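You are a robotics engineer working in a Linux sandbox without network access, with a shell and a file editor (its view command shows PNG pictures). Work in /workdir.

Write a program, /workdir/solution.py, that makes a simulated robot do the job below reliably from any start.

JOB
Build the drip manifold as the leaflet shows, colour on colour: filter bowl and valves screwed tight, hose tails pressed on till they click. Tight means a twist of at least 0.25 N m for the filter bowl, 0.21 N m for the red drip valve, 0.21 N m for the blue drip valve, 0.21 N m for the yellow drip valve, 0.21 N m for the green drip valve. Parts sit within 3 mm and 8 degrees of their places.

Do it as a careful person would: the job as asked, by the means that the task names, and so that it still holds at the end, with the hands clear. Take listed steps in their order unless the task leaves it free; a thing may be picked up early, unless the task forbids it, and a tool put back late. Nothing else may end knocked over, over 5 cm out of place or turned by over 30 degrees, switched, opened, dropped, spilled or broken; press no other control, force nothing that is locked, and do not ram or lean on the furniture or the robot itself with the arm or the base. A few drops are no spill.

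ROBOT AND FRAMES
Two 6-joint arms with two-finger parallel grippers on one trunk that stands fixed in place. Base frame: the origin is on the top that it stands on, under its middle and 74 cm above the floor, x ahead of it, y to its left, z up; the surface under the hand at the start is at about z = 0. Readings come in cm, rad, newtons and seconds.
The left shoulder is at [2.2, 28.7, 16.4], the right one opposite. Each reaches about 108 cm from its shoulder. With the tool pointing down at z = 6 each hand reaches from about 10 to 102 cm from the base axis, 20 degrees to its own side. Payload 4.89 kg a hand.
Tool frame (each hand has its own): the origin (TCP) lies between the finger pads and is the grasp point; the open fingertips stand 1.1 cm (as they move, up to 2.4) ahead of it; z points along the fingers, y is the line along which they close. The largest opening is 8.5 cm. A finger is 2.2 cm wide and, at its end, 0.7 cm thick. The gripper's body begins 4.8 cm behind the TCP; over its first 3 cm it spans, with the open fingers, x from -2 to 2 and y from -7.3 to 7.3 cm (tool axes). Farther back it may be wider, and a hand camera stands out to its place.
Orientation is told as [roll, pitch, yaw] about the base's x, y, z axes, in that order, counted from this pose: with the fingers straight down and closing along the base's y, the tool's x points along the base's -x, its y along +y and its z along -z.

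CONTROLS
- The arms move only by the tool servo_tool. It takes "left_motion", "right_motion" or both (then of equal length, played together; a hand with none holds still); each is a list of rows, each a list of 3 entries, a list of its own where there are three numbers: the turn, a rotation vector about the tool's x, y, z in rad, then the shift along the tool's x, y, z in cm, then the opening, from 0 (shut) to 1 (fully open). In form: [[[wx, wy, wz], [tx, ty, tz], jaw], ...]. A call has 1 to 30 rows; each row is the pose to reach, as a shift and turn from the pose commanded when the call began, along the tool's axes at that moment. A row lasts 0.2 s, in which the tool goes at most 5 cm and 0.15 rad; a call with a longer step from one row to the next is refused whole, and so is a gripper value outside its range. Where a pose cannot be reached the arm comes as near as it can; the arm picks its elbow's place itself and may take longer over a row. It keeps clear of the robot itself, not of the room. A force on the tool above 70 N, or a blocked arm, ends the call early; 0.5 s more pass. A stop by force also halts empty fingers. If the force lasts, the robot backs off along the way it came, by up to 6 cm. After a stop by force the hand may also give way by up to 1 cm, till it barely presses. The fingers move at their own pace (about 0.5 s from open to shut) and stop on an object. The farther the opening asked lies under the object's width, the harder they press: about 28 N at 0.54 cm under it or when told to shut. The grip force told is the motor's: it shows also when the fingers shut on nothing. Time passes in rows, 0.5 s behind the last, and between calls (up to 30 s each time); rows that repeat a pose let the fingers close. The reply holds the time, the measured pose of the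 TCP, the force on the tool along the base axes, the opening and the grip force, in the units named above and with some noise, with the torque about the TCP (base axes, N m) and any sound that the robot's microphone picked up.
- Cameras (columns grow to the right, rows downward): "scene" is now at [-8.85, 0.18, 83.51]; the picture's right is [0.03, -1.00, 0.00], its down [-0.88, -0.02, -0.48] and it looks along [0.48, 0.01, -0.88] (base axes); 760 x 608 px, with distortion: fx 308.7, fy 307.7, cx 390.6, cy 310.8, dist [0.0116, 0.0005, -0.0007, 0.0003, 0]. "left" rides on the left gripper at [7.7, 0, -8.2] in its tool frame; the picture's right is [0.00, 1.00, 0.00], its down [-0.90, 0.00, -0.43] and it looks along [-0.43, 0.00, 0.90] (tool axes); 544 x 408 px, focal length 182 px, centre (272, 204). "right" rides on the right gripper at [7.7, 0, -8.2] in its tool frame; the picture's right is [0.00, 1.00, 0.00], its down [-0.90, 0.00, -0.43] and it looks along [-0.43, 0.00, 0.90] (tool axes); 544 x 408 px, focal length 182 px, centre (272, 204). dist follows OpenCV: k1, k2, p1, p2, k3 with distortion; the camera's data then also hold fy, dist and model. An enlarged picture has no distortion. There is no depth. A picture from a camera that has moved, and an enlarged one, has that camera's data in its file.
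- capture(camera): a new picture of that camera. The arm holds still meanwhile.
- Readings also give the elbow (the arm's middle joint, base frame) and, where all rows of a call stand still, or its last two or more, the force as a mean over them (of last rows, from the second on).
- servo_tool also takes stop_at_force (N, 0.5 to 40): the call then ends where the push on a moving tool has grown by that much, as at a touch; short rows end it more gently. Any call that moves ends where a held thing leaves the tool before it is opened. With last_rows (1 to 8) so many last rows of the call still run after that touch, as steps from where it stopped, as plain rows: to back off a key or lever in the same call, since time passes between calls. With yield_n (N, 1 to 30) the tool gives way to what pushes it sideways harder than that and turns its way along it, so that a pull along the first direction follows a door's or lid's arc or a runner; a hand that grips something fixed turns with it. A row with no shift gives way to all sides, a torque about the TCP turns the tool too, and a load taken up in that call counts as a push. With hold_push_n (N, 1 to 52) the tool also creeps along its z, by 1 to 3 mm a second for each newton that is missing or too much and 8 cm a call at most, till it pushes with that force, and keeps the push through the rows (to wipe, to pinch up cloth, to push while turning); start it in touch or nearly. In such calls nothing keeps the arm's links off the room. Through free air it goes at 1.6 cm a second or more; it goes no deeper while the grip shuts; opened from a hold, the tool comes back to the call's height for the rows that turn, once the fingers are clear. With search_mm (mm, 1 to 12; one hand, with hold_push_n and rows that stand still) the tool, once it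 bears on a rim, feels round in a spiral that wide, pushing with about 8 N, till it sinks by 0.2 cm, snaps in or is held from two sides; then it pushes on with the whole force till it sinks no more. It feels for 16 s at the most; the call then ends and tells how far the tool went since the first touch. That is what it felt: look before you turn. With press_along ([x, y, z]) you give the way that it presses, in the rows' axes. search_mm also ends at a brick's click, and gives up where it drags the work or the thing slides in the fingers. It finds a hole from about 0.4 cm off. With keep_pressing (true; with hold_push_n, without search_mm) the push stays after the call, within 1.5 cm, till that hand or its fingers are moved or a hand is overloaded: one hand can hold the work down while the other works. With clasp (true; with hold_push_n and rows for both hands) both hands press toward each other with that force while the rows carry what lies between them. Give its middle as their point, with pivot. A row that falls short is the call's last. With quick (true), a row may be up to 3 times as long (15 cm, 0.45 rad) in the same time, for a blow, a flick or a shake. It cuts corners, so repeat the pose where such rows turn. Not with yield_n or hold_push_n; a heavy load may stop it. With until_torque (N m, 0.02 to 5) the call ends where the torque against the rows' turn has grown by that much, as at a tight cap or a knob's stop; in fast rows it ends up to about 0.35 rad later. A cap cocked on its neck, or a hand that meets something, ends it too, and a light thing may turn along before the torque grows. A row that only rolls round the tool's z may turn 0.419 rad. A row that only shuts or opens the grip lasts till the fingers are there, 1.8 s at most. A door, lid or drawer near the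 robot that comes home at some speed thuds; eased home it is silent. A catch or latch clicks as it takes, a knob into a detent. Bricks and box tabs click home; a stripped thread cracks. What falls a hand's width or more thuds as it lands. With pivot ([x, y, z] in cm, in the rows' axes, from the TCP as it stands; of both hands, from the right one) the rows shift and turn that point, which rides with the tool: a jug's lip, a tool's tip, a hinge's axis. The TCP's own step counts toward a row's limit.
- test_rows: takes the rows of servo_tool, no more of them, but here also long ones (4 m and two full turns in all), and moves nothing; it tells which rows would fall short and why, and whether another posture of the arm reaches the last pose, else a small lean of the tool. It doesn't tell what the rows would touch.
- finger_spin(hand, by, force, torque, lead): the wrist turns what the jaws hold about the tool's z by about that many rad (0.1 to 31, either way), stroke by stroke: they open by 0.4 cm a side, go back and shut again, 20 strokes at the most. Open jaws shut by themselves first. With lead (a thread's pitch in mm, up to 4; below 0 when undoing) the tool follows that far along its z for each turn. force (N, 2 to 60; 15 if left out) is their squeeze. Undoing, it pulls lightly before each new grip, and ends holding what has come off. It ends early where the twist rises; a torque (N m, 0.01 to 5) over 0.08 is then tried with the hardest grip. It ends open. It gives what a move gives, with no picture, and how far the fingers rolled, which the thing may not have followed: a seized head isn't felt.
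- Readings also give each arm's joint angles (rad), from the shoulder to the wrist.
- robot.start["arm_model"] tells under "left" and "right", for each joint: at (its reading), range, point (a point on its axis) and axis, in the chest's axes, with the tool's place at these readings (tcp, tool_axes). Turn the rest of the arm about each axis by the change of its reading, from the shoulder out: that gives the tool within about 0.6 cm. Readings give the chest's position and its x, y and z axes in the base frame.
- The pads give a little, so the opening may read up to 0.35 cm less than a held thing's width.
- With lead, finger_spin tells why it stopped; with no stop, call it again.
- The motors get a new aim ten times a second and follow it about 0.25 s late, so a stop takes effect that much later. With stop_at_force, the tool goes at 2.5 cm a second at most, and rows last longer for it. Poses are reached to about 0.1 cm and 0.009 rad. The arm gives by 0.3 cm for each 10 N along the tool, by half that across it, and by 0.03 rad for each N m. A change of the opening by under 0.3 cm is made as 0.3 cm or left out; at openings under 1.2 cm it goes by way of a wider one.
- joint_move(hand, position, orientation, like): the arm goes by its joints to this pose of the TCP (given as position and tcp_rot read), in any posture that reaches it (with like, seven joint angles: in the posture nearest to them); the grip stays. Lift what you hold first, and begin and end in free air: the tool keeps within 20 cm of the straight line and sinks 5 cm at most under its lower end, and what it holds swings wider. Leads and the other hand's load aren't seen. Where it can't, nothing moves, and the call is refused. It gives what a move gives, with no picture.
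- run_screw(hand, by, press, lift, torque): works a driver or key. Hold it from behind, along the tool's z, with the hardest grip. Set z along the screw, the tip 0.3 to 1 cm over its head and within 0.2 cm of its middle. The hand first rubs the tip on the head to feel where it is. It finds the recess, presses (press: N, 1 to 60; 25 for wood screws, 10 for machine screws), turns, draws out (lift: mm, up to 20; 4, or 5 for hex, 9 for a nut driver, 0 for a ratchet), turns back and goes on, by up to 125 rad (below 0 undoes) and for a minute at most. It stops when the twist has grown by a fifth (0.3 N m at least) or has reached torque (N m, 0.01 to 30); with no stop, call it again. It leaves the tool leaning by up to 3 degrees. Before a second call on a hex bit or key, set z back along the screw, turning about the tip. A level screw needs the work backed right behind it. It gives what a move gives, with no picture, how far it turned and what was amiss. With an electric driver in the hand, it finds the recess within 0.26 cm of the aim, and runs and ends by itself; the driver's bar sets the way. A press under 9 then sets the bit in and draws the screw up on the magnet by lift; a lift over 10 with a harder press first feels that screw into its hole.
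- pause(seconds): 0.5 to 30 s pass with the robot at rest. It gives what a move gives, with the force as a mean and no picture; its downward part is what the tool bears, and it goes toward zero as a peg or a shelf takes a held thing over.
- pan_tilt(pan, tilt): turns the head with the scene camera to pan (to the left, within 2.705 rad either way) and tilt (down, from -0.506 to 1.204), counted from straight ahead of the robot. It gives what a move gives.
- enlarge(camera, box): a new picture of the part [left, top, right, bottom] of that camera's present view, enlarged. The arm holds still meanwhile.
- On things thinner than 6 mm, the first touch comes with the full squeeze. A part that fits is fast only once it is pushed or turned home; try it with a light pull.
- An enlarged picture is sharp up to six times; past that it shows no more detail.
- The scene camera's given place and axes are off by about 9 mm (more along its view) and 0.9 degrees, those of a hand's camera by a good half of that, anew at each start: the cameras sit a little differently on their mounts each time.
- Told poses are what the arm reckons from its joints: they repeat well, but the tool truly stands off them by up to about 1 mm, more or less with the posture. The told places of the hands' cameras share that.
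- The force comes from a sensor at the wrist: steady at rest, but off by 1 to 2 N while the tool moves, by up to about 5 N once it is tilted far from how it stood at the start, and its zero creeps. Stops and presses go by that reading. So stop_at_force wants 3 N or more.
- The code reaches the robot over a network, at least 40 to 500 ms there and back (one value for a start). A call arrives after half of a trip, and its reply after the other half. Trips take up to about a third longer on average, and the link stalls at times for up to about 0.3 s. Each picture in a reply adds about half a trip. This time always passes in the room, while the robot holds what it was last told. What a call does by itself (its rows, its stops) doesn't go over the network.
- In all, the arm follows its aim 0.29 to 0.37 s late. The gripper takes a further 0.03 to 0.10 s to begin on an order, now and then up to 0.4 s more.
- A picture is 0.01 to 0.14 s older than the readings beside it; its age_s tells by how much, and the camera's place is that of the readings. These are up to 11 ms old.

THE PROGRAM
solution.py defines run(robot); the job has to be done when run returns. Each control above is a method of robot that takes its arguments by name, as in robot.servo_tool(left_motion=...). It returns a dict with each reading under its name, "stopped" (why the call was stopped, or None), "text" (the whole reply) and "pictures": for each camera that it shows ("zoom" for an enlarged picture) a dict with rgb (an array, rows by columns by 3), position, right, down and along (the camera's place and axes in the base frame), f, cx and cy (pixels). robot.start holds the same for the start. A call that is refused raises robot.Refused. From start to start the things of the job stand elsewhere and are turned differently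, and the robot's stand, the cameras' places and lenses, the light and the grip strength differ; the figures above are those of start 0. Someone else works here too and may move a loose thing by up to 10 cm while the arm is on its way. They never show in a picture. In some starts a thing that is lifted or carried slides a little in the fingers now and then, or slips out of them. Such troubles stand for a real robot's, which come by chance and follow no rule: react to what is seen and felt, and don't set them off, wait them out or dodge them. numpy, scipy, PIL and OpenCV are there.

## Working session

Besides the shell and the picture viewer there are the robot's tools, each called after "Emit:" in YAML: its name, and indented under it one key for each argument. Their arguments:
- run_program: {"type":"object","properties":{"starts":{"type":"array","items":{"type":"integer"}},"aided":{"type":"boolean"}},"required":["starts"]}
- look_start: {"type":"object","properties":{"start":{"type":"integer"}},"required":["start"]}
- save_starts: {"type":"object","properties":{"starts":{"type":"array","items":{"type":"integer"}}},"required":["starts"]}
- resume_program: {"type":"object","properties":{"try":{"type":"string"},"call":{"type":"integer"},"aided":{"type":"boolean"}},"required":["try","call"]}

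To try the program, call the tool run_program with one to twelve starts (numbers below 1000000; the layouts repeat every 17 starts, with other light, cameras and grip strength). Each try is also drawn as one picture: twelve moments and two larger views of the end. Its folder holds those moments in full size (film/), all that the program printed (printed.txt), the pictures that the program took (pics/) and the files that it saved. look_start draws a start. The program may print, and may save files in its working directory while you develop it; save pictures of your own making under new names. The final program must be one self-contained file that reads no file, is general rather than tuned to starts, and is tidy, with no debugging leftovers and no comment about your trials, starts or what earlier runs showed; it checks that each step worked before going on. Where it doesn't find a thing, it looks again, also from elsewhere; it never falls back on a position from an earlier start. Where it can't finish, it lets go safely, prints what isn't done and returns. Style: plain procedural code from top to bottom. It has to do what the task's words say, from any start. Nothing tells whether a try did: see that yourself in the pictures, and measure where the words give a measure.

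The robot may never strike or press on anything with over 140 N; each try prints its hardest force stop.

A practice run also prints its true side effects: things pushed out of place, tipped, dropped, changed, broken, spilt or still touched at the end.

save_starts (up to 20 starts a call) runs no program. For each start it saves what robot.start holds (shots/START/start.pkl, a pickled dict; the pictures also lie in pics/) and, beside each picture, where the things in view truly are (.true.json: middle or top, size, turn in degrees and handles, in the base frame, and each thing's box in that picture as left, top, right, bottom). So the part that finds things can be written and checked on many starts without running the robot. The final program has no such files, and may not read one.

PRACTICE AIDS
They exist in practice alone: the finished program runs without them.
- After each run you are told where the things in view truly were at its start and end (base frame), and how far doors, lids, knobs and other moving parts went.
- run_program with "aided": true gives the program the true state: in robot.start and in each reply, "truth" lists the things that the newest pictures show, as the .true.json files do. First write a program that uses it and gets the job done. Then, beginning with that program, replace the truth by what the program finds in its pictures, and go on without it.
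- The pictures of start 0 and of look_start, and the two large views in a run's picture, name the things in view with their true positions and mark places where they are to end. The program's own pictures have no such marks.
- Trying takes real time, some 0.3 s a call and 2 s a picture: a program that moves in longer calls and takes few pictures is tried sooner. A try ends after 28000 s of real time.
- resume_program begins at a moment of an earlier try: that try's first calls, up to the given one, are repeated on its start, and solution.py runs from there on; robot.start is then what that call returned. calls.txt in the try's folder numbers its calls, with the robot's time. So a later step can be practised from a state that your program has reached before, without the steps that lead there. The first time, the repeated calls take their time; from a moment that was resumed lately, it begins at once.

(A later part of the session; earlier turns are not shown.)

```bash
cd /workdir && ls && wc -l src/* && cat src/f_job.py
```

```text
__pycache__
dev
layouts.txt
pics
runs
shots
solution.py
src
start0
  243 src/a_shapes.py
  174 src/b_edges.py
  208 src/c_find.py
  196 src/d_move.py
  251 src/e_plan.py
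  469 src/f_job.py
 1541 total
# ---------------------------------------------------------------- looking round

SURVEY_Z = 32
SURVEYS = (((54, 51), (54, 31), (54, 10), (38, 10), (38, 31), (38, 51)),
           ((46, 60), (62, 58), (62, 40), (46, 40), (46, 20), (46, 0), (28, 0), (28, 22), (33, 40), (28, 60)))


def park():
    move(raised(tool_pose(), SURVEY_Z))
    move(upright_pose((38, 52 * SIDES[state.hand], SURVEY_Z), 0))


def use(hand):
    """Makes that hand the one at work; the other waits at its side of the table."""
    if hand != state.hand:
        park()
    state.hand = hand


def view_from(place, z, box=WIDE):
    """A view with the TCP over the place, at that height if there is room."""
    pose = upright_pose(off_base(np.r_[max(place[0], 22), place[1], z], KEEP_OUT), 0)
    travel(raised(pose, clear_height([pose])) if z < SURVEY_Z else pose)
    command("pause", seconds=0.5)
    return look(box)


def survey(places):
    """Views of the whole table, each half by its own hand."""
    views = {}
    for hand in sorted(SIDES, key=lambda hand: hand != state.hand):
        use(hand)
        views[hand] = [view_from((x, y * SIDES[hand]), SURVEY_Z, NARROW) for x, y in places]
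    return views


def calibrate_camera():
    """Finds how the hand's camera sits on its mount, from views of the board on three sides."""
    for z in (18, 21):
        centre, views = state.board["origin"], []
        move(upright_pose(centre + [3, 0, SURVEY_Z], 0))
        for yaw in np.array([-1.6, 0, 1.6]) * SIDES[state.hand]:
            move(upright_pose(centre + turn(yaw * UP) @ [3, 0, z], yaw))
            command("pause", seconds=0.5)
            views.append(look())
        board, fix, support = calibrate(detect_board(views[-1:], []) or state.board, views)
        if support > 0.55:
            state.board, state.fixes[state.hand] = board, fix
            return
    raise Setback("the board is not clearly seen")


def take_stock(views):
    """Updates the loose parts that the views show, and looks in them for those that are lost."""
    for part in state.loose:
        showing = [view for view in views if in_picture(view, skin(part)).mean() > 0.9]
        if part["likeness"] and len(showing) > 1:
            anew = refined(part, showing)
            part.update(anew if anew["likeness"] > LIKELY else dict(likeness=0))
    lost, known = ([part for part in state.loose if bool(part["likeness"]) == sure] for sure in (False, True))
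    scenery = scenery_of(state.board, state.leaflet) + [skin(part) for part in known]
    found = detect_parts(views, [name_of(part) for part in lost], scenery, known + fittings(state.board) + state.mirages)
    for part in lost:
        index = next((i for i, one in enumerate(found) if name_of(one) == name_of(part)), None)
        if index is not None:
            part.update(found.pop(index))


def get_bearings(places):
    """Finds the board, the leaflet, the parts and the free table."""
    views = survey(places)
    state.board = detect_board(sum(views.values(), []), [])
    if not state.board:
        raise Setback("the board is not in sight")
    for hand in reversed(list(views)):
        use(hand)
        calibrate_camera()
    views = [corrected(view, state.fixes[hand]) for hand in views for view in views[hand]]
    state.leaflet = detect_leaflet(views)
    if not state.leaflet:
        raise Setback("the leaflet is not in sight")
    state.loose = [dict(solid(kind, colour, -50 * UP, np.eye(3)), likeness=0) for kind, colour, _ in steps()]
    take_stock(views)
    state.bare = bare_table(views)


def search(part, effort):
    """Looks for a lost part round its last place, and with more effort over the whole table."""
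    if effort == 0 and part["origin"][2] > -10:
        take_stock([view_from(part["origin"] + offset, 26) for offset in ((10, -9, 0), (10, 9, 0), (-2, 9, 0), (-2, -9, 0))])
    elif effort < 3:
        take_stock(sum(survey(SURVEYS[effort % 2 - 1]).values(), []))
        state.mirages = []


def locate(name):
    """A loose part of that name, measured from close by."""
    part = min((part for part in state.loose if name_of(part) == name), key=lambda part: part["likeness"])
    efforts = iter(range(6))
    for _ in range(6):
        if not part["likeness"]:
            search(part, next(efforts))
            continue
        place, expected = middle(part), dict(part)
        use("left" if place[1] > (5 if state.hand == "left" else 18) else "right")
        views = [view_from(place + (2, aside, 0), place[2] + 11) for aside in (-8, 8)]
        part.update(refined(part, views, thorough=True))
        take_stock(views)
        if not part["likeness"]:
            state.mirages.append(expected)
        elif np.linalg.norm(middle(part) - place) < 3:
            if part["kind"] == "valve":
                part["lever"] = lever_direction(part, views)
            return part
    raise Setback("it is nowhere to be seen")


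def check_board():
    """Measures the board's place anew, since work on it shifts it; returns the view."""
    command("pause", seconds=0.5)
    back, board = tool_pose(), state.board
    for _ in range(3):
        view = look(WIDE)
        board = fit(board, board_outline, [view], FLAT, (0.6, 0.4, 0.3, 0.2, 0.15, 0.15), board["origin"])
        if edge_support(view, *board_outline(board, view["eye"])) > 0.55:
            state.board = board
            return view
        views = [view_from(state.board["origin"] + (6, aside, 0), SURVEY_Z) for aside in (-6, 6)]
        board = detect_board(views, state.board["mounted"]) or state.board
        back, state.board = compose(board, relative(state.board, back)), board
        travel(back)
    raise Setback("the board is not clearly seen")


def check_grip():
    """Measures how the part sits in the fingers; it may have slid or swivelled there."""
    pose, hinge = tool_pose(), np.eye(3)[0 if state.held["kind"] == "seal" else 1]
    part, pivot = compose(pose, state.held), backed(pose, -2 if state.held["kind"] in RINGS else -1.5)["origin"]
    view = look_at(skin(part), 1.2)
    view["free"] = view["whole"]
    reaches, tight, loose = (0.3, 0.2, 0.15, 0.1, 0.1), np.r_[0.3, 0.03, 0.08, 0.01 + 0.02 * hinge], np.r_[1, 0.03, 1, 0.01 + 0.2 * hinge]
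    if part["kind"] == "seal":
        tight = loose = [0.3, 0.05, 0.08, 0.2, 0.1, 0.01]
    best = rated(fit(part, outline, [view], tight, reaches, pivot, pose["axes"]), [view])
    shifts, needed = grid(span(-1.2, 1.2, 0.15), [0], span(-1.5, 1.5, 0.15) * loose[2]) @ pose["axes"].T, best["likeness"] + 0.1
    for tilt in np.linspace(-0.75, 0.75, 11) if best["likeness"] < 0.75 else ():
        slid = moved(part, 0, tilt * pose["axes"] @ hinge, pivot)
        slid = moved(slid, shifts[shift_scores(view, slid, shifts).argmax()])
        slid = rated(fit(slid, outline, [view], loose, reaches, pivot, pose["axes"]), [view])
        if slid["likeness"] > max(needed, best["likeness"]):
            best = slid
    state.held = relative(pose, best)


# ---------------------------------------------------------------- handling

# For each kind of part, the height of its bottom as it meets its place, as it rests there, and once home.
HEIGHTS = {"screen": (7.64, 6.2, 6.2), "seal": (11.6, 6.2, 6.2), "bowl": (7.64, 7.2, 6.6),
           "washer": (7.88, 6.24, 6.24), "valve": (7.88, 7.1, 6.6), "tail": (12.4, 10.8, 10.6)}
# The twist that is aimed at in tightening, and the least that counts when the fingers slip sooner.
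TWISTS = {"bowl": (0.62, 0.4), "valve": (0.46, 0.33)}


def steps():
    """Kind, colour and place on the board of each part, in the leaflet's order."""
    order = [("screen", "white", HEAD), ("seal", "orange", HEAD), ("bowl", "black", HEAD)]
    order += [("washer", "orange", port) for port in PORTS]
    order += [(kind, colour, port) for kind in ("valve", "tail") for colour, port in zip(state.board["colours"], PORTS)]
    return [(kind, colour, (*place[:2], HEIGHTS[kind][2])) for kind, colour, place in order]


def place_of(step, z):
    return to_world(state.board, (*step[2][:2], z))


def reach_round(part, ways):
    """Brings the open fingers round the part, with a last look on the way; returns the grasp."""
    grasp = plan_grasp(part, ways)
    pose, width = grasp["pose"], grasp["width"]
    travel(backed(pose, HOVER), width + 1.2)
    command("pause", seconds=0.5)
    view = look_at(skin(part), 1.5)
    anew = fit(part, outline, [view], [0.4, 0.4, 0.03, 1e-3, 1e-3, 1e-3], (0.4, 0.3, 0.2, 0.15, 0.1), middle(part))
    if likeness(view, anew) < 0.3:
        raise Setback("it is no longer where it was")
    pose = moved(pose, middle(anew) - middle(part))
    part.update(anew)
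    move(backed(pose, HOVER - 2))
    touched = move(backed(pose, 1), guard=6)
    if not touched:
        settle(backed(pose, 1))
        touched = move(pose, guard=4, step=0.2)
    if touched:
        # The fingertips swing forward as they close, so they need that much room.
        move(backed(tool_pose(), tip_ahead(width) - tip_ahead(width + 1.2) + (0 if part["kind"] in RINGS else 0.1)))
    return dict(grasp, short=np.linalg.norm(tool_pose()["origin"] - pose["origin"]))


def ease_off(seal, gap):
    """Lifts the seal half off its peg, which leaves no room for a finger inside it.

    The ring folds up under the least squeeze, so the fingers barely touch it.
    Returns False if the fingers find that it lies flat on something instead.
    """
    if reach_round(seal, rim_grasps)["short"] > 0.4:
        move(backed(tool_pose(), HOVER))
        return False
    set_gap(gap + 0.37)
    set_gap(gap)
    lifted, heights = backed(tool_pose(), 1), height_map(without=seal)
    way = min(np.outer((1, -1), lifted["axes"][:, 0]), key=lambda way: max(3, heights[near(seal["origin"] + 3 * way, 3)].max()))
    follow([lifted, lifted, moved(lifted, 1.1 * way), moved(lifted, 2.2 * way)])
    let_go(7)
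    return True


def pick(part):
    """Grips the part and lifts it clear."""
    grasp = reach_round(part, wall_grasps if part["kind"] == "seal" else grasps)
    state.tried.append(grasp["pose"]["axes"])
    if grasp["short"] > (0.8 if part["kind"] in RINGS else 0.6):
        raise Setback("something is in the way of the fingers")
    if abs(set_gap(0) - grasp["width"]) > 0.45:
        set_gap(grasp["width"] + 1.2)
        raise Setback("the fingers missed it")
    state.loose = [other for other in state.loose if other is not part]
    state.held = relative(tool_pose(), solid(*name_of(part), part["origin"], part["axes"]))
    aside = middle(state.held)[1]
    state.held = moved(state.held, np.array([0, np.sign(aside) * SEAL_WALL * (part["kind"] == "seal") - aside, 0]))
    move(moved(tool_pose(), 3 * UP), step=0.8)
    state.tried.pop()


def let_go(distance):
    """Opens the fingers a little and draws them back."""
    set_gap(reading("finger_gap") + 0.9)
    move(backed(tool_pose(), distance), step=2)


def set_down():
    """Leaves the held part on a free spot of the table."""
    check_grip()
    pose = plan_set_down()
    travel(moved(pose, 4 * UP))
    if not move(moved(pose, UP), guard=4):
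        move(moved(pose, -UP), guard=4, step=0.2)
    state.loose.append(dict(compose(tool_pose(), state.held), likeness=LIKELY))
    let_go(7)


def held_slant():
    return angle_between(state.held["axes"][:, 2], -UP)


def fetch(name):
    """Takes a part so that it points along the fingers; one that lies is stood up first."""
    for light_gap in (5.53, 5.55, 5.51, 5.53, 5.56, 5.48):
        part = locate(name)
        on_peg = name[0] == "seal" and part["origin"][2] > 1.3 and angle_between(part["axes"][:, 2], UP) < 0.15
        if on_peg and ease_off(part, light_gap):
            continue
        pick(part)
        if held_slant() < END_ON:
            return
        set_down()
    raise Setback("it cannot be taken the right way up")


def held_height():
    return compose(tool_pose(), state.held)["origin"][2]


def lower_onto(step, axes):
    """Lowers the held part from above its place; returns whether it is ready to be let go."""
    kind, (entry, rest, _) = step[0], HEIGHTS[step[0]]
    above = pose_holding(place_of(step, entry + 0.6), axes)
    if move(above, guard=5):
        return False
    settle(above)
    if kind == "seal":
        # The finger inside the ring has no room beside the screen, so the ring slides down by itself.
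        return True
    move(pose_holding(place_of(step, rest - 0.6), axes), guard=4, step=0.15)
    slack = 0.9 if kind in RINGS else 0.25
    if kind not in RINGS and held_height() > rest + slack:
        servo(still_rows(3, 0), hold_push_n=6, search_mm=4, press_along=[float(v) for v in -above["axes"][2]])
    return held_height() < rest + slack + 0.1


def put_on(step):
    """Carries the held part to its place, lowers it and lets go of it."""
    kind, (entry, rest, _) = step[0], HEIGHTS[step[0]]
    hover = entry + {"seal": 3, "bowl": 7}.get(kind, 5)
    for _ in range(3):
        axes = plan_placing(place_of(step, entry if kind == "seal" else rest))
        travel(pose_holding(place_of(step, hover), axes))
        check_board()
        check_grip()
        if held_slant() > END_ON + 0.1 or abs(reading("finger_gap") - GRIPS[kind][0]) > 0.45:
            raise Setback("it has shifted in the fingers")
        state.tried.append(axes)
        move(pose_holding(place_of(step, hover - 1.5), axes))
        if lower_onto(step, axes):
            state.placed = step
            let_go(4 if kind == "seal" else 8)
            return
        move(moved(tool_pose(), (hover - held_height()) * UP), step=1)
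    raise Setback("it does not go onto its place")


def seat_ring(step, twist):
    """Centres a ring that has caught on the thread between the fingers, then pushes it down."""
    inner, outer = 2 * SHAPES[step[0]]["profile"][:2, 0]
    seat = place_of(step, step[2][2] + 0.15 + tip_ahead(outer))
    pose = upright_pose(seat, heading(upright_pose(seat, 0)) + twist)
    move(backed(pose, 7), outer + 2)
    if not move(pose, guard=4):
        set_gap(outer + 0.1)
        set_gap(outer + 1)
    move(backed(pose, 2.6), step=2)
    set_gap(inner + 0.3)
    move(backed(pose, 0.5), guard=4, step=0.2)
    let_go(8)


def height_on_place(step, expected):
    """The height at which the part is seen on its place; a part that sits badly counts as loose again."""
    for twist in (0, 1.5, -0.7, 0.7, None) if step[0] in RINGS else (0, None):
        check_board()
        beside = [one for one in fittings(state.board) if np.linalg.norm(one["origin"][:2] - place_of(step, 0)[:2]) < 1]
        guesses = [dict(solid(*step[:2], place_of(step, expected + rise), np.eye(3)), beside=beside) for rise in (0, 0.6, 1.3)]
        view, freedom = look_at(skin(guesses[1]), 2), [0.02, 0.02, 1, 0.02, 0.02, 1e-3]
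        part = max((rated(fit(guess, outline, [view], freedom, (0.4, 0.3, 0.2, 0.15, 0.1), guess["origin"]), [view])
                    for guess in guesses), key=lambda one: one["likeness"])
        if part["likeness"] > 0.4 and part["origin"][2] < HEIGHTS[step[0]][1] + 0.35:
            return part["origin"][2]
        if twist is not None and step[0] in RINGS:
            seat_ring(step, twist)
        elif twist is not None:
            travel(upright_pose(place_of(step, tool_pose()["origin"][2]), heading(tool_pose()) + twist))
    state.placed = None
    state.loose.append(dict(part, beside=[], likeness=part["likeness"] * (part["likeness"] > 0.4)))
    raise Setback("it does not sit on its place")


def regrip(goal, width):
    """Lets go of a screwed part, winds the wrist back by half a turn and grips again."""
    set_gap(width + 0.8)
    pose = tool_pose()
    twist = attitude(pose)[1]
    back = np.pi if twist + np.pi < MAX_TWIST else 0
    rolls = [dict(pose, axes=pose["axes"] @ turn(-angle * UP)) for angle in np.arange(1, 9) * np.pi / 8 if back]
    follow(rolls + [upright_pose(goal, heading(pose) + twist + back)])
    if set_gap(0) < width - 0.45:
        raise Setback("the fingers missed it")


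def stroke(step_angle, push, torque):
    """Turns the gripped part clockwise; returns whether its twist rose by that torque."""
    count = int(min(np.pi + 1e-6, 20 * step_angle, attitude(tool_pose())[1] + MAX_TWIST) / step_angle)
    rows = [row(k * step_angle * UP, (0, 0, 0), 0) for k in range(1, count + 1)]
    return "torque" in (servo(rows, hold_push_n=push, until_torque=torque)["stopped"] or "")


def screw_tight(step):
    """Screws the part down in half turns, then tightens it slowly while pressing the board to the table."""
    (width, height), pose = GRIPS[step[0]], tool_pose()
    goal = place_of(step, step[2][2] + height + tip_ahead(width) - 0.6)
    pose = upright_pose(goal, heading(pose) + attitude(pose)[1])
    move(backed(pose, 6), width + 0.8)
    if move(pose, guard=6):
        raise Setback("something is in the way of the fingers")
    seated, (aim, least) = False, TWISTS[step[0]]
    for _ in range(16):
        regrip(goal, width)
        if not seated:
            seated = stroke(np.pi / 8, 5, 0.1)
        elif stroke(0.1, 8, aim):
            let_go(8)
            return
        else:
            aim = max(least, 0.85 * aim)
    raise Setback("it does not get tight")


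def press_home(step):
    """Presses on the top of the hose tail with shut fingers till it clicks."""
    pose = tool_pose()
    top = place_of(step, HEIGHTS["tail"][1] + SHAPES["tail"]["height"] + tip_ahead(0))
    pose = upright_pose(top, heading(pose) + attitude(pose)[1])
    move(backed(pose, 3))
    set_gap(0)
    for push in (36, 50):
        move(backed(pose, 1))
        settle(backed(pose, 1))
        if move(backed(pose, -0.8), guard=4, step=0.25):
            servo(still_rows(8, 0), hold_push_n=push)
        move(backed(pose, 5))
        if "snap" in state.sounds or "click" in state.sounds:
            set_gap(FULL_GAP)
            return
    raise Setback("it does not click")


def mount(step):
    """Fetches one part, puts it on and fastens it, with a look at it after each."""
    kind, (_, rest, home) = step[0], HEIGHTS[step[0]]
    if state.held:
        set_down()
    if state.placed != step:
        fetch(step[:2])
        state.sounds = ""
        put_on(step)
    height = height_on_place(step, rest)
    if rest != home:
        press_home(step) if kind == "tail" else screw_tight(step)
        height = height_on_place(step, home)
    if height > home + 0.35:
        raise Setback("it sits too high")
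    state.board["mounted"].append(step)


def back_off():
    """After a setback: notes a dropped part as lost and takes the fingers out of the way."""
    command("pause", seconds=1)
    if state.held and reading("finger_gap") < 0.15:
        state.loose.append(dict(solid(*name_of(state.held), tool_pose()["origin"] * (1, 1, 0), np.eye(3)), likeness=0))
        state.held = None
    if not state.held:
        let_go(float(np.clip(clear_height([tool_pose()]) - tool_pose()["origin"][2], 0, HOVER)))


def attempt(task, argument, tries):
    """Runs a task till it works out, at most that many times; returns whether it did."""
    for count in range(tries):
        try:
            if count:
                back_off()
            task(argument)
            return True
        except (Setback, state.robot.Refused) as setback:
            print(f"Setback: {setback}")
    return False


def withdraw(_):
    """Puts down whatever is still held and takes the hand away."""
    back_off()
    if state.held:
        set_down()
    park()


def run(robot):
    begin(robot)
    for hand in SIDES:
        use(hand)
    if not any(attempt(get_bearings, places, 1) for places in SURVEYS * 2):
        attempt(withdraw, None, 2)
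        print("Not done: the whole manifold, since the board or the leaflet was not found.")
        return
    for step in steps():
        print(f"Mounting the {step[1]} {step[0]}.")
        state.tried = []
        if not attempt(mount, step, 7):
            break
    attempt(withdraw, None, 3)
    missing = [f"{colour} {kind}" for kind, colour, _ in steps()[len(state.board["mounted"]):]]
    print(f"Not done: {', '.join(missing)}." if missing else "The manifold is built.")
```

```bash
cd /workdir && cat src/d_move.py src/e_plan.py
```

```text
# ---------------------------------------------------------------- the arms

SIDES = {"left": 1, "right": -1}
FULL_GAP = 8.5
WRIST_BACK, WRIST_ASIDE, MAX_TWIST = 24.2, 12.7, 2.9
KEEP_OUT = 27
# Parts of the hand camera's picture: all that lies beside the fingers, and somewhat more.
NARROW, WIDE = (118, 0, 426, 231), (90, 0, 454, 273)

state = SimpleNamespace()


class Setback(Exception):
    """A step did not work out; the caller looks again and retries."""


def begin(robot):
    """Sets up what the program knows of the robot and, as yet, of the table."""
    state.robot, state.readings, state.sounds = robot, dict(robot.start), ""
    state.board, state.leaflet, state.bare, state.loose = None, None, None, []
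    state.hand, state.held, state.placed, state.tried, state.mirages = None, None, None, [], []
    state.bases, state.gaps, state.fixes, state.cameras = {}, {}, {}, {}
    for state.hand in SIDES:
        picture, pose = robot.start["pictures"][state.hand], tool_pose()
        axes = np.array([picture["right"], picture["down"], picture["along"]]).T
        state.cameras[state.hand] = dict(eye=to_local(pose, picture["position"]), axes=pose["axes"].T @ axes,
                                         f=picture["f"], centre=np.array([picture["cx"], picture["cy"]], float))
        state.bases[state.hand] = np.add(robot.start["arm_model"][state.hand]["point"][0], robot.start["chest position"])[:2]
        state.gaps[state.hand], state.fixes[state.hand] = FULL_GAP, np.zeros(6)


def command(control, **arguments):
    reply = getattr(state.robot, control)(**arguments)
    state.readings.update(reply)
    state.sounds += str(reply.get("heard") or "")
    return reply


def reading(name):
    """The last reading of the hand at work."""
    return state.readings[f"{state.hand}_{name}"]


def tool_pose():
    axes = Rotation.from_euler("xyz", reading("tcp_rot")).as_matrix() @ DOWN
    return dict(origin=np.array(reading("position"), float), axes=axes)


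def upright_pose(position, yaw):
    return dict(origin=np.array(position, float), axes=turn(yaw * UP) @ DOWN)


def backed(pose, distance):
    return dict(pose, origin=pose["origin"] - distance * pose["axes"][:, 2])


def raised(pose, z):
    return moved(pose, max(0, z - pose["origin"][2]) * UP)


def tip_ahead(gap):
    """How far the fingertips stand ahead of the TCP; they swing forward as they close."""
    return -3.28 + np.sqrt(5.7 ** 2 - (0.49 * gap - 0.5) ** 2)


def finger_boxes(gap):
    """Tips, fingers, knuckles and links as x, y and z ranges in the tool frame."""
    tip, half = tip_ahead(gap), gap / 2
    return [((-depth, depth), sorted((side * inner, side * outer)), zs) for side in (-1, 1)
            for depth, inner, outer, zs in ((1.1, half, half + 0.75, (tip - 0.7, tip)),
                                            (1.1, half, half + 1.4, (tip - 3.7, tip - 0.7)),
                                            (2, half, half + 3.3, (-4.5, tip - 3.7)),
                                            (2, 0, 7.4, (-7, -4)))]


def off_base(position, radius):
    """The position, moved out to that distance from the arm's own base if it lies nearer."""
    outward = np.r_[position[:2] - state.bases[state.hand], 0]
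    return position + unit(outward) * max(0, radius - np.linalg.norm(outward))


def heading(pose):
    """The yaw of the tool at which the last wrist joint is in the middle of its range."""
    x, y = backed(pose, WRIST_BACK)["origin"][:2] - state.bases[state.hand]
    return np.arctan2(y, x) + SIDES[state.hand] * np.arcsin(WRIST_ASIDE / max(np.hypot(x, y), 20))


def attitude(pose):
    """The tool's lean as a rotation vector, and how far the wrist is twisted from its middle."""
    lean = swing(-UP, pose["axes"][:, 2])
    level = turn(-lean) @ pose["axes"] @ DOWN
    return lean, (np.arctan2(level[1, 0], level[0, 0]) - heading(pose) + np.pi) % (2 * np.pi) - np.pi


def line(start, goal, step=4.0):
    """Poses from start to goal that keep the wrist in its range and off the arm's own base."""
    ends, radii = [], [KEEP_OUT]
    for pose in (start, goal):
        lean, twist = attitude(pose)
        ends.append(np.r_[pose["origin"], lean, heading(pose) + twist])
        radii.append(np.linalg.norm(pose["origin"][:2] - state.bases[state.hand]))
    change = ends[1] - ends[0]
    count = int(max(np.linalg.norm(change[:3]) / step, (np.linalg.norm(change[3:6]) + abs(change[6])) / 0.14)) + 1
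    return [dict(origin=off_base(values[:3], min(radii)), axes=turn(values[3:6]) @ turn(values[6] * UP) @ DOWN)
            for values in np.linspace(*ends, count + 1)[1:]]


def row(rotation, shift, gap):
    return [[float(v) for v in rotation], [float(v) for v in shift], float(np.clip(gap / FULL_GAP, 0, 1))]


def still_rows(count, gap):
    return [row((0, 0, 0), (0, 0, 0), gap)] * count


def rows_through(start, poses, gap):
    rows, last = [], np.zeros(3)
    for pose in poses:
        rotation = Rotation.from_matrix(start["axes"].T @ pose["axes"]).as_rotvec()
        ways = rotation, rotation - 2 * np.pi * unit(rotation)
        last = ways[np.linalg.norm(ways - last, axis=1).argmin()]
        rows.append(row(last.round(6), to_local(start, pose["origin"]).round(6), gap))
    return rows


def servo(rows, **options):
    """Plays rows; raises a Setback if the held part is gone afterwards."""
    reply = command("servo_tool", **{f"{state.hand}_motion": rows}, **options)
    state.gaps[state.hand] = rows[-1][2] * FULL_GAP
    if state.held and reading("finger_gap") < 0.15:
        raise Setback("it slipped out of the fingers")
    return reply


def follow(poses, gap=None, guard=None):
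    """Moves through the poses. With a guard force, returns whether a touch stopped the move."""
    start, options = tool_pose(), {"stop_at_force": guard} if guard else {}
    for first in range(0, len(poses), 22):
        chunk = poses[first:first + 22]
        reply = servo(rows_through(start, chunk, state.gaps[state.hand] if gap is None else gap), **options)
        if reply["stopped"] and guard:
            return True
        if reply["stopped"] or np.linalg.norm(tool_pose()["origin"] - chunk[-1]["origin"]) > 2.5:
            raise Setback(reply["stopped"] or "a pose was out of reach")
        start = chunk[-1]
    return False


def move(goal, gap=None, guard=None, step=4.0):
    return follow(line(tool_pose(), goal, step), gap, guard)


def settle(goal):
    """Takes out what is left of the error after a move."""
    for _ in range(2):
        command("pause", seconds=0.5)
        if np.linalg.norm(backed(tool_pose(), -2)["origin"] - backed(goal, -2)["origin"]) < 0.06:
            return
        move(goal)


def set_gap(gap):
    if gap > 0:
        state.held = None
    servo(still_rows(1, gap))
    return reading("finger_gap")


def reachable(poses):
    """Asks the robot whether the tool can go over the top to the first pose and on through the rest."""
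    start = tool_pose()
    way = line(raised(start, 20), raised(poses[0], 20))[::-1][::4][::-1] + poses
    reply = command("test_rows", **{f"{state.hand}_motion": rows_through(start, way, state.gaps[state.hand])})
    return "every row is in reach" in reply["text"]


def look(box=NARROW):
    """A view from the hand's camera, with what the gripper and its load cover marked."""
    picture = command("enlarge", camera=state.hand, box=[float(edge) for edge in box])["pictures"]["zoom"]
    view = make_view(picture, state.fixes[state.hand])
    cover = [to_world(tool_pose(), grid(*ranges)) for ranges in finger_boxes(reading("finger_gap"))]
    if state.held:
        cover.append(skin(compose(tool_pose(), state.held)))
    return dict(view, whole=view["free"], free=blanked(view, view["free"], cover))


def look_at(points, margin):
    """An enlarged view of the points, with a margin in cm round them."""
    camera, points = state.cameras[state.hand], to_local(tool_pose(), np.atleast_2d(points))
    pixels, size = project(camera, points), 2 * camera["centre"]
    half = np.ptp(pixels, axis=0) / 2 + margin * camera["f"] / np.linalg.norm(points - camera["eye"], axis=1).min()
    half = size * np.clip((half / size).max(), 0.09, 0.5)
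    centre = np.clip((pixels.min(0) + pixels.max(0)) / 2, half, size - half)
    return look(np.r_[centre - half, centre + half])


# ---------------------------------------------------------------- planning

# For each kind of part, its width where it is gripped and the height of that place.
GRIPS = {"screen": (2.76, 3.3), "seal": (0.8, 0.22), "bowl": (5.15, 4.0),
         "washer": (3.3, 0.22), "valve": (3.2, 1.55), "tail": (2.88, 1.55)}
NECKS = {"valve": (2.7, 3.6), "tail": (2.7, 2.7)}
SEAL_WALL = 2.39
# Angles between tool and part, with their costs. Up to END_ON the part can go straight to
# its place; a steeper grip first stands it on the table, or lays it down to be gripped anew.
END_ON = 0.45
SLANTS = [(0, 0), (0.97, 2.8), (1.1, 3), (-0.77, 3), (1.2, 4.4), (-0.87, 4.4), (-1.0, 6), (-1.17, 6), (2.5, 7)]
SLANTS += [(sign * slant, cost) for sign in (-1, 1) for slant, cost in
           ((0.17, 0.5), (0.35, 1.3), (0.6, 3), (1.35, 6), (1.57, 6), (1.69, 6), (1.9, 6), (2.15, 7))]
# Room round the gripper, with the cost of having no more than that.
MARGINS = ((1.2, 0), (0.6, 0.6), (0.2, 2.2), (0, 7))
MAP_CELL, MAP_CORNER, MAP_SIZE = 0.2, np.array([-10, -80]), np.array([500, 800])
MAP_PLACES = grid(*(MAP_CORNER[i] + MAP_CELL * np.arange(MAP_SIZE[i]) for i in (0, 1)), [0]).reshape(*MAP_SIZE, 3)
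CLUTTER = 6.0
HOVER = 9.0


def cells(points):
    return tuple(np.clip(np.round((points[..., :2] - MAP_CORNER) / MAP_CELL), 0, MAP_SIZE - 1).astype(int).T)


def near(place, radius):
    return np.linalg.norm(MAP_PLACES[..., :2] - place[:2], axis=2) < radius


def widened(image, margin):
    size = 2 * round(margin / MAP_CELL) + 1
    return cv2.dilate(image, cv2.getStructuringElement(cv2.MORPH_ELLIPSE, (size, size)))


def heights_of(point_sets):
    heights, points = np.zeros(MAP_SIZE, np.float32), np.vstack(point_sets)
    np.maximum.at(heights, cells(points), points[:, 2])
    return cv2.morphologyEx(heights, cv2.MORPH_CLOSE, np.ones((4, 4), np.uint8))


def board_points(board):
    """The top of the board's plate and of its pipes."""
    slabs = [((-BOARD_HALF[0], BOARD_HALF[0]), (-BOARD_HALF[1], BOARD_HALF[1]), BOARD_TOP), ((-5, 6.2), (-13.2, -10), PIPE_TOP)]
    slabs += [((x - 1.6, x + 1.6), (-13.2, 13.2), PIPE_TOP) for x in (PORTS[0][0], HEAD[0])]
    return to_world(board, np.vstack([grid(span(*xs, 0.4), span(*ys, 0.4), [z]) for xs, ys, z in slabs]))


def bare_table(views):
    """The cells in which the table shows, or would show but for the things of the job."""
    shown = np.max([sample(view["paint"]["table"] * view["free"], project(view, MAP_PLACES)) for view in views], 0)
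    covered = heights_of([board_points(state.board)] + [skin(part) for part in state.loose if skin(part)[:, 2].min() < 0.5])
    return (cv2.GaussianBlur(shown, (0, 0), 4) > 0.3) | (widened(covered, 1) > 0)


def height_map(without=None):
    """How high things stand on the table; where the table doesn't show, unknown clutter may."""
    ys = span(-LEAFLET_HALF - 0.3, LEAFLET_HALF + 0.3, 0.4)
    tent = grid(span(-0.3, LEAFLET_DEPTH, 0.2), ys, [0])
    tent[:, 2] = 1 + np.interp(tent[:, 0], (0, LEAFLET_RISE[0], LEAFLET_DEPTH), (0, LEAFLET_RISE[2], 0))
    solids = fittings(state.board) + [part for part in state.loose if part is not without]
    things = heights_of([board_points(state.board), to_world(state.leaflet, tent)] + [skin(one) for one in solids])
    ground = np.where(state.bare, 0, CLUTTER)
    if without:
        ground[near(middle(without), 8)] = skin(without)[:, 2].min() - (0.9 if without["kind"] in RINGS else -0.2)
    return np.where(things > 0, np.maximum(things, ground), ground).astype(np.float32)


def box_points(ranges, step):
    points = grid(*(span(*ends, step) for ends in ranges))
    return points[((points == points[0]) | (points == points[-1])).any(1)]


def gripper_points(gap):
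    """Points on the gripper in its tool frame, and how far above other things each has to stay."""
    body = [((-3.9, 3.9), (-3.9, 3.9), (-20, -7)), ((-2, 2), (-7.4, 7.4), (-10.5, -7)),
            ((-5.7, -3), (-1.8, 1.8), (-12.5, -8)), ((3, 10.8), (-2.6, 2.6), (-12.2, -7.8))]
    fingers = np.vstack([box_points(ranges, 0.6) for ranges in finger_boxes(gap)])
    body = np.vstack([box_points(ranges, 1.2) for ranges in body])
    return np.vstack([fingers, body]), np.r_[np.where(fingers[:, 2] < -1.2, 0.3, 0), np.full(len(body), 2.0)]


def underside(pose, gripper):
    """Points of the gripper and the wrist that have to stay above the height map."""
    points, slack = gripper
    yaw = heading(pose)
    aside = np.array([-np.sin(yaw), np.cos(yaw), 0])
    inward = unit(np.cross(aside, pose["axes"][:, 2]))
    joints = backed(pose, WRIST_BACK)["origin"] + np.array([(0, 0), (10, 0), (10, 6), (10, 13)]) @ [inward, SIDES[state.hand] * aside]
    return np.vstack([to_world(pose, points) - np.outer(slack, UP), (joints[:, None] + circle(6, -7, 8)).reshape(-1, 3)])


def pose_cost(pose, gripper, maps):
    """What speaks against a pose: little room, a lean, a wrist near its base or its limit."""
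    lean, twist = attitude(pose)
    if np.linalg.norm(lean) > 1.05 or abs(twist) > MAX_TWIST - 0.1:
        return np.inf
    points = underside(pose, gripper)
    where = cells(points)
    tight = min([cost for heights, (_, cost) in zip(maps, MARGINS) if (points[:, 2] > heights[where]).all()], default=np.inf)
    reach = np.linalg.norm(backed(pose, WRIST_BACK)["origin"][:2] - state.bases[state.hand])
    repeats = sum(np.abs(np.diag(axes.T @ pose["axes"])).min() > 0.9 for axes in state.tried)
    return tight + 2 * np.linalg.norm(lean) + 0.1 * abs(twist) + 0.8 * max(0, KEEP_OUT - reach) + 2 * repeats


def cheapest_reachable(options, purpose):
    """The cheapest of the options whose poses the arm can reach."""
    options = [option for option in options if option["cost"] < np.inf]
    wrists = np.array([backed(option["pose"], WRIST_BACK)["origin"] for option in options])
    costs = np.array([option["cost"] for option in options])
    for _ in range(min(len(options), 30)):
        best = costs.argmin()
        if reachable([backed(options[best]["pose"], HOVER), options[best]["pose"], *options[best].get("then", [])]):
            return options[best]
        costs += 0.7 * (np.linalg.norm(wrists - wrists[best], axis=1) < 4)
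        costs[best] = np.inf
    raise Setback(f"there is no room {purpose}")


def grasp_pose(point, axes, width, depth):
    """The tool's pose when the fingertips, shut to that width, reach that deep past the point."""
    return backed(dict(origin=point, axes=axes), tip_ahead(width) - depth)


def grasps(part):
    """Ways to grip a part: round its side at several slants, or by its two ends."""
    axis, (width, height) = part["axes"][:, 2], GRIPS[part["kind"]]
    level = unit(np.cross(UP, axis) + [0, 1e-4, 0])
    for azimuth in np.arange(24) * np.pi / 12:
        frame = np.c_[np.cross(level, axis), level, axis] @ turn(azimuth * UP)
        for slant, cost in SLANTS:
            axes = frame @ turn([0, slant, 0]) @ DOWN
            if "lever" in part and abs(slant) < END_ON:
                cost += 6 * ramp(abs(part["lever"] @ axes[:, 1]), 0.25, 0.75) ** 2
            for depth in (0.6, 1.0) if abs(slant) > END_ON else (0.6,):
                pose = grasp_pose(part["origin"] + height * axis, axes, width, depth)
                yield dict(pose=pose, width=width, slant=slant, cost=cost + 0.6 - depth)
            if part["kind"] in NECKS and abs(slant) > END_ON:
                neck_width, neck_height = NECKS[part["kind"]]
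                pose = grasp_pose(part["origin"] + neck_height * axis, axes, neck_width, 0.1)
                yield dict(pose=pose, width=neck_width, slant=None, cost=9)
        for sign in (-1, 1) if part["kind"] not in RINGS else ():
            length = SHAPES[part["kind"]]["height"]
            pose = grasp_pose(middle(part), frame @ turn([sign * np.pi / 2, 0, 0]) @ DOWN, length, 0.8)
            yield dict(pose=pose, width=length, slant=None, cost=8)


def wall_grasps(seal):
    """The soft seal stays round only if it is pinched by its wall, best where that stands highest."""
    (width, height), axis = GRIPS["seal"], seal["axes"][:, 2]
    for axes in (turn(yaw * UP) @ DOWN for yaw in np.arange(24) * np.pi / 12):
        for outward in np.outer((-1, 1), unit(np.cross(axis, axes[:, 0]))):
            pose = grasp_pose(seal["origin"] + SEAL_WALL * outward + height * axis, axes, width, 0.45)
            yield dict(pose=pose, width=width, slant=0, cost=-20 * outward[2])


def rim_grasps(seal):
    """Ways to put the fingers round the outside of a level seal."""
    width = 2 * SHAPES["seal"]["radius"]
    for yaw in np.arange(24) * np.pi / 12:
        yield dict(pose=grasp_pose(seal["origin"], turn(yaw * UP) @ DOWN, width, 0.6), width=width, slant=0, cost=0)


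def plan_grasp(part, ways):
    heights = height_map(without=part)
    maps = [widened(heights, margin) for margin, _ in MARGINS]
    options = [option for option in ways(part) if option["pose"]["axes"][2, 2] < -0.49]
    grippers = {width: gripper_points(width + 1.2) for width in {option["width"] for option in options}}
    for option in options:
        option["cost"] += pose_cost(option["pose"], grippers[option["width"]], maps)
    return cheapest_reachable(options, "to grip it")


def pose_holding(place, axes):
    """The tool's pose, turned little from those axes, that holds the part upright at the place."""
    axes = turn(swing(axes @ state.held["axes"][:, 2], UP)) @ axes
    return dict(origin=place - axes @ state.held["origin"], axes=axes)


def plan_placing(place):
    """The tool's axes for putting the held part on its place, best with the camera along the board."""
    heights = height_map()
    heights[near(place, 3.2)] = 0
    heights[heights < PIPE_TOP + 0.1] = 0
    maps, gripper = [widened(heights, margin) for margin, _ in MARGINS], gripper_points(reading("finger_gap") + 0.9)
    along = state.board["axes"][:, 1] * -np.sign(to_local(state.board, place)[1])
    poses = [pose_holding(place, state.board["axes"] @ turn(yaw * UP) @ DOWN) for yaw in np.arange(12) * np.pi / 6]
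    options = [dict(pose=pose, cost=pose_cost(pose, gripper, maps) - 1.5 * pose["axes"][:, 0] @ along) for pose in poses]
    return cheapest_reachable(options, "to put it on")["pose"]["axes"]


def resting_poses():
    """Poses of the tool, with costs, that stand or lay the held part on the table at the origin."""
    for yaw in np.arange(16) * np.pi / 8:
        pose = upright_pose((0, 0, 0), yaw)
        axis = pose["axes"] @ state.held["axes"][:, 2]
        upright, slant = swing(axis, UP), angle_between(axis, UP)
        # A part that is let go slightly askew settles on its foot by itself.
        ways = [(upright * (1 - askew / max(slant, 0.3)), 4 * askew, False) for askew in (0, 0.17, 0.28)]
        ways.append((swing(axis, unit(axis * (1, 1, 0) + [1e-6, 0, 0])), 8, True))
        for rotation, cost, lying in [(np.zeros(3), 0, False)] if state.held["kind"] in RINGS else ways:
            leaning = moved(pose, 0, rotation)
            part = compose(leaning, state.held)
            lowest = min(skin(part)[:, 2].min(), backed(leaning, -tip_ahead(reading("finger_gap")))["origin"][2])
            yield moved(leaning, -np.r_[middle(part)[:2], lowest]), cost, lying


def plan_set_down():
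    """A pose that leaves the held part on free table: standing, else lying handy for the next grip."""
    heights = height_map()
    maps, gripper = [widened(heights, margin) for margin, _ in MARGINS], gripper_points(reading("finger_gap") + 1.2)
    room = cv2.distanceTransform(np.uint8(heights <= 0), cv2.DIST_L2, 5) * MAP_CELL
    sites = [site for site in grid(np.arange(14, 66, 3), np.arange(-60, 61, 3), [0])
             if room[cells(site)] > 4.5 and np.linalg.norm(site[:2] - state.bases[state.hand]) > KEEP_OUT + 2]
    site_costs = [0.03 * np.linalg.norm(site - tool_pose()["origin"]) - 0.3 * min(room[cells(site)], 8) for site in sites]
    options = []
    for pose, cost, lying in resting_poses():
        if underside(pose, gripper)[:len(gripper[0]), 2].min() < 0:
            continue
        again = [grasp["pose"] for grasp in (grasps(compose(pose, state.held)) if lying else ())
                 if grasp["slant"] in (1.1, -0.77) and abs(grasp["pose"]["axes"][2, 1]) < 0.1 > grasp["pose"]["axes"][2, 2]]
        for index in np.argsort(site_costs)[:40]:
            option = dict(pose=moved(pose, sites[index]))
            option["cost"] = cost + site_costs[index] + pose_cost(option["pose"], gripper, maps)
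            if lying and option["cost"] < np.inf:
                for then in (moved(one, sites[index]) for one in again[::2]):
                    options.append(dict(option, then=[then], cost=option["cost"] + pose_cost(then, gripper, maps)))
            else:
                options.append(option)
    return cheapest_reachable(options, "to set it down")["pose"]


def clear_height(poses):
    """The least height of the TCP at which the gripper and its load pass well over everything."""
    if state.bare is None:
        return SURVEY_Z
    heights = widened(height_map(), 2.5)
    points, slack = gripper_points(reading("finger_gap") if state.held else FULL_GAP)
    load = skin(state.held) if state.held else gripper_points(3)[0]
    gripper = np.vstack([points, load]), np.r_[slack, np.zeros(len(load))]
    return 2.5 + max((heights[cells(points)] - points[:, 2]).max() + pose["origin"][2]
                     for pose, points in ((pose, underside(pose, gripper)) for pose in poses))


def travel(goal, gap=FULL_GAP):
    """Goes up, over and down to the goal, no higher than needed."""
    start = tool_pose()
    z = clear_height([start] + line(start, goal))
    corners = [start, raised(start, z), raised(goal, z), goal]
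    follow([pose for a, b in zip(corners, corners[1:]) for pose in line(a, b)], 0 if state.held else gap)
```

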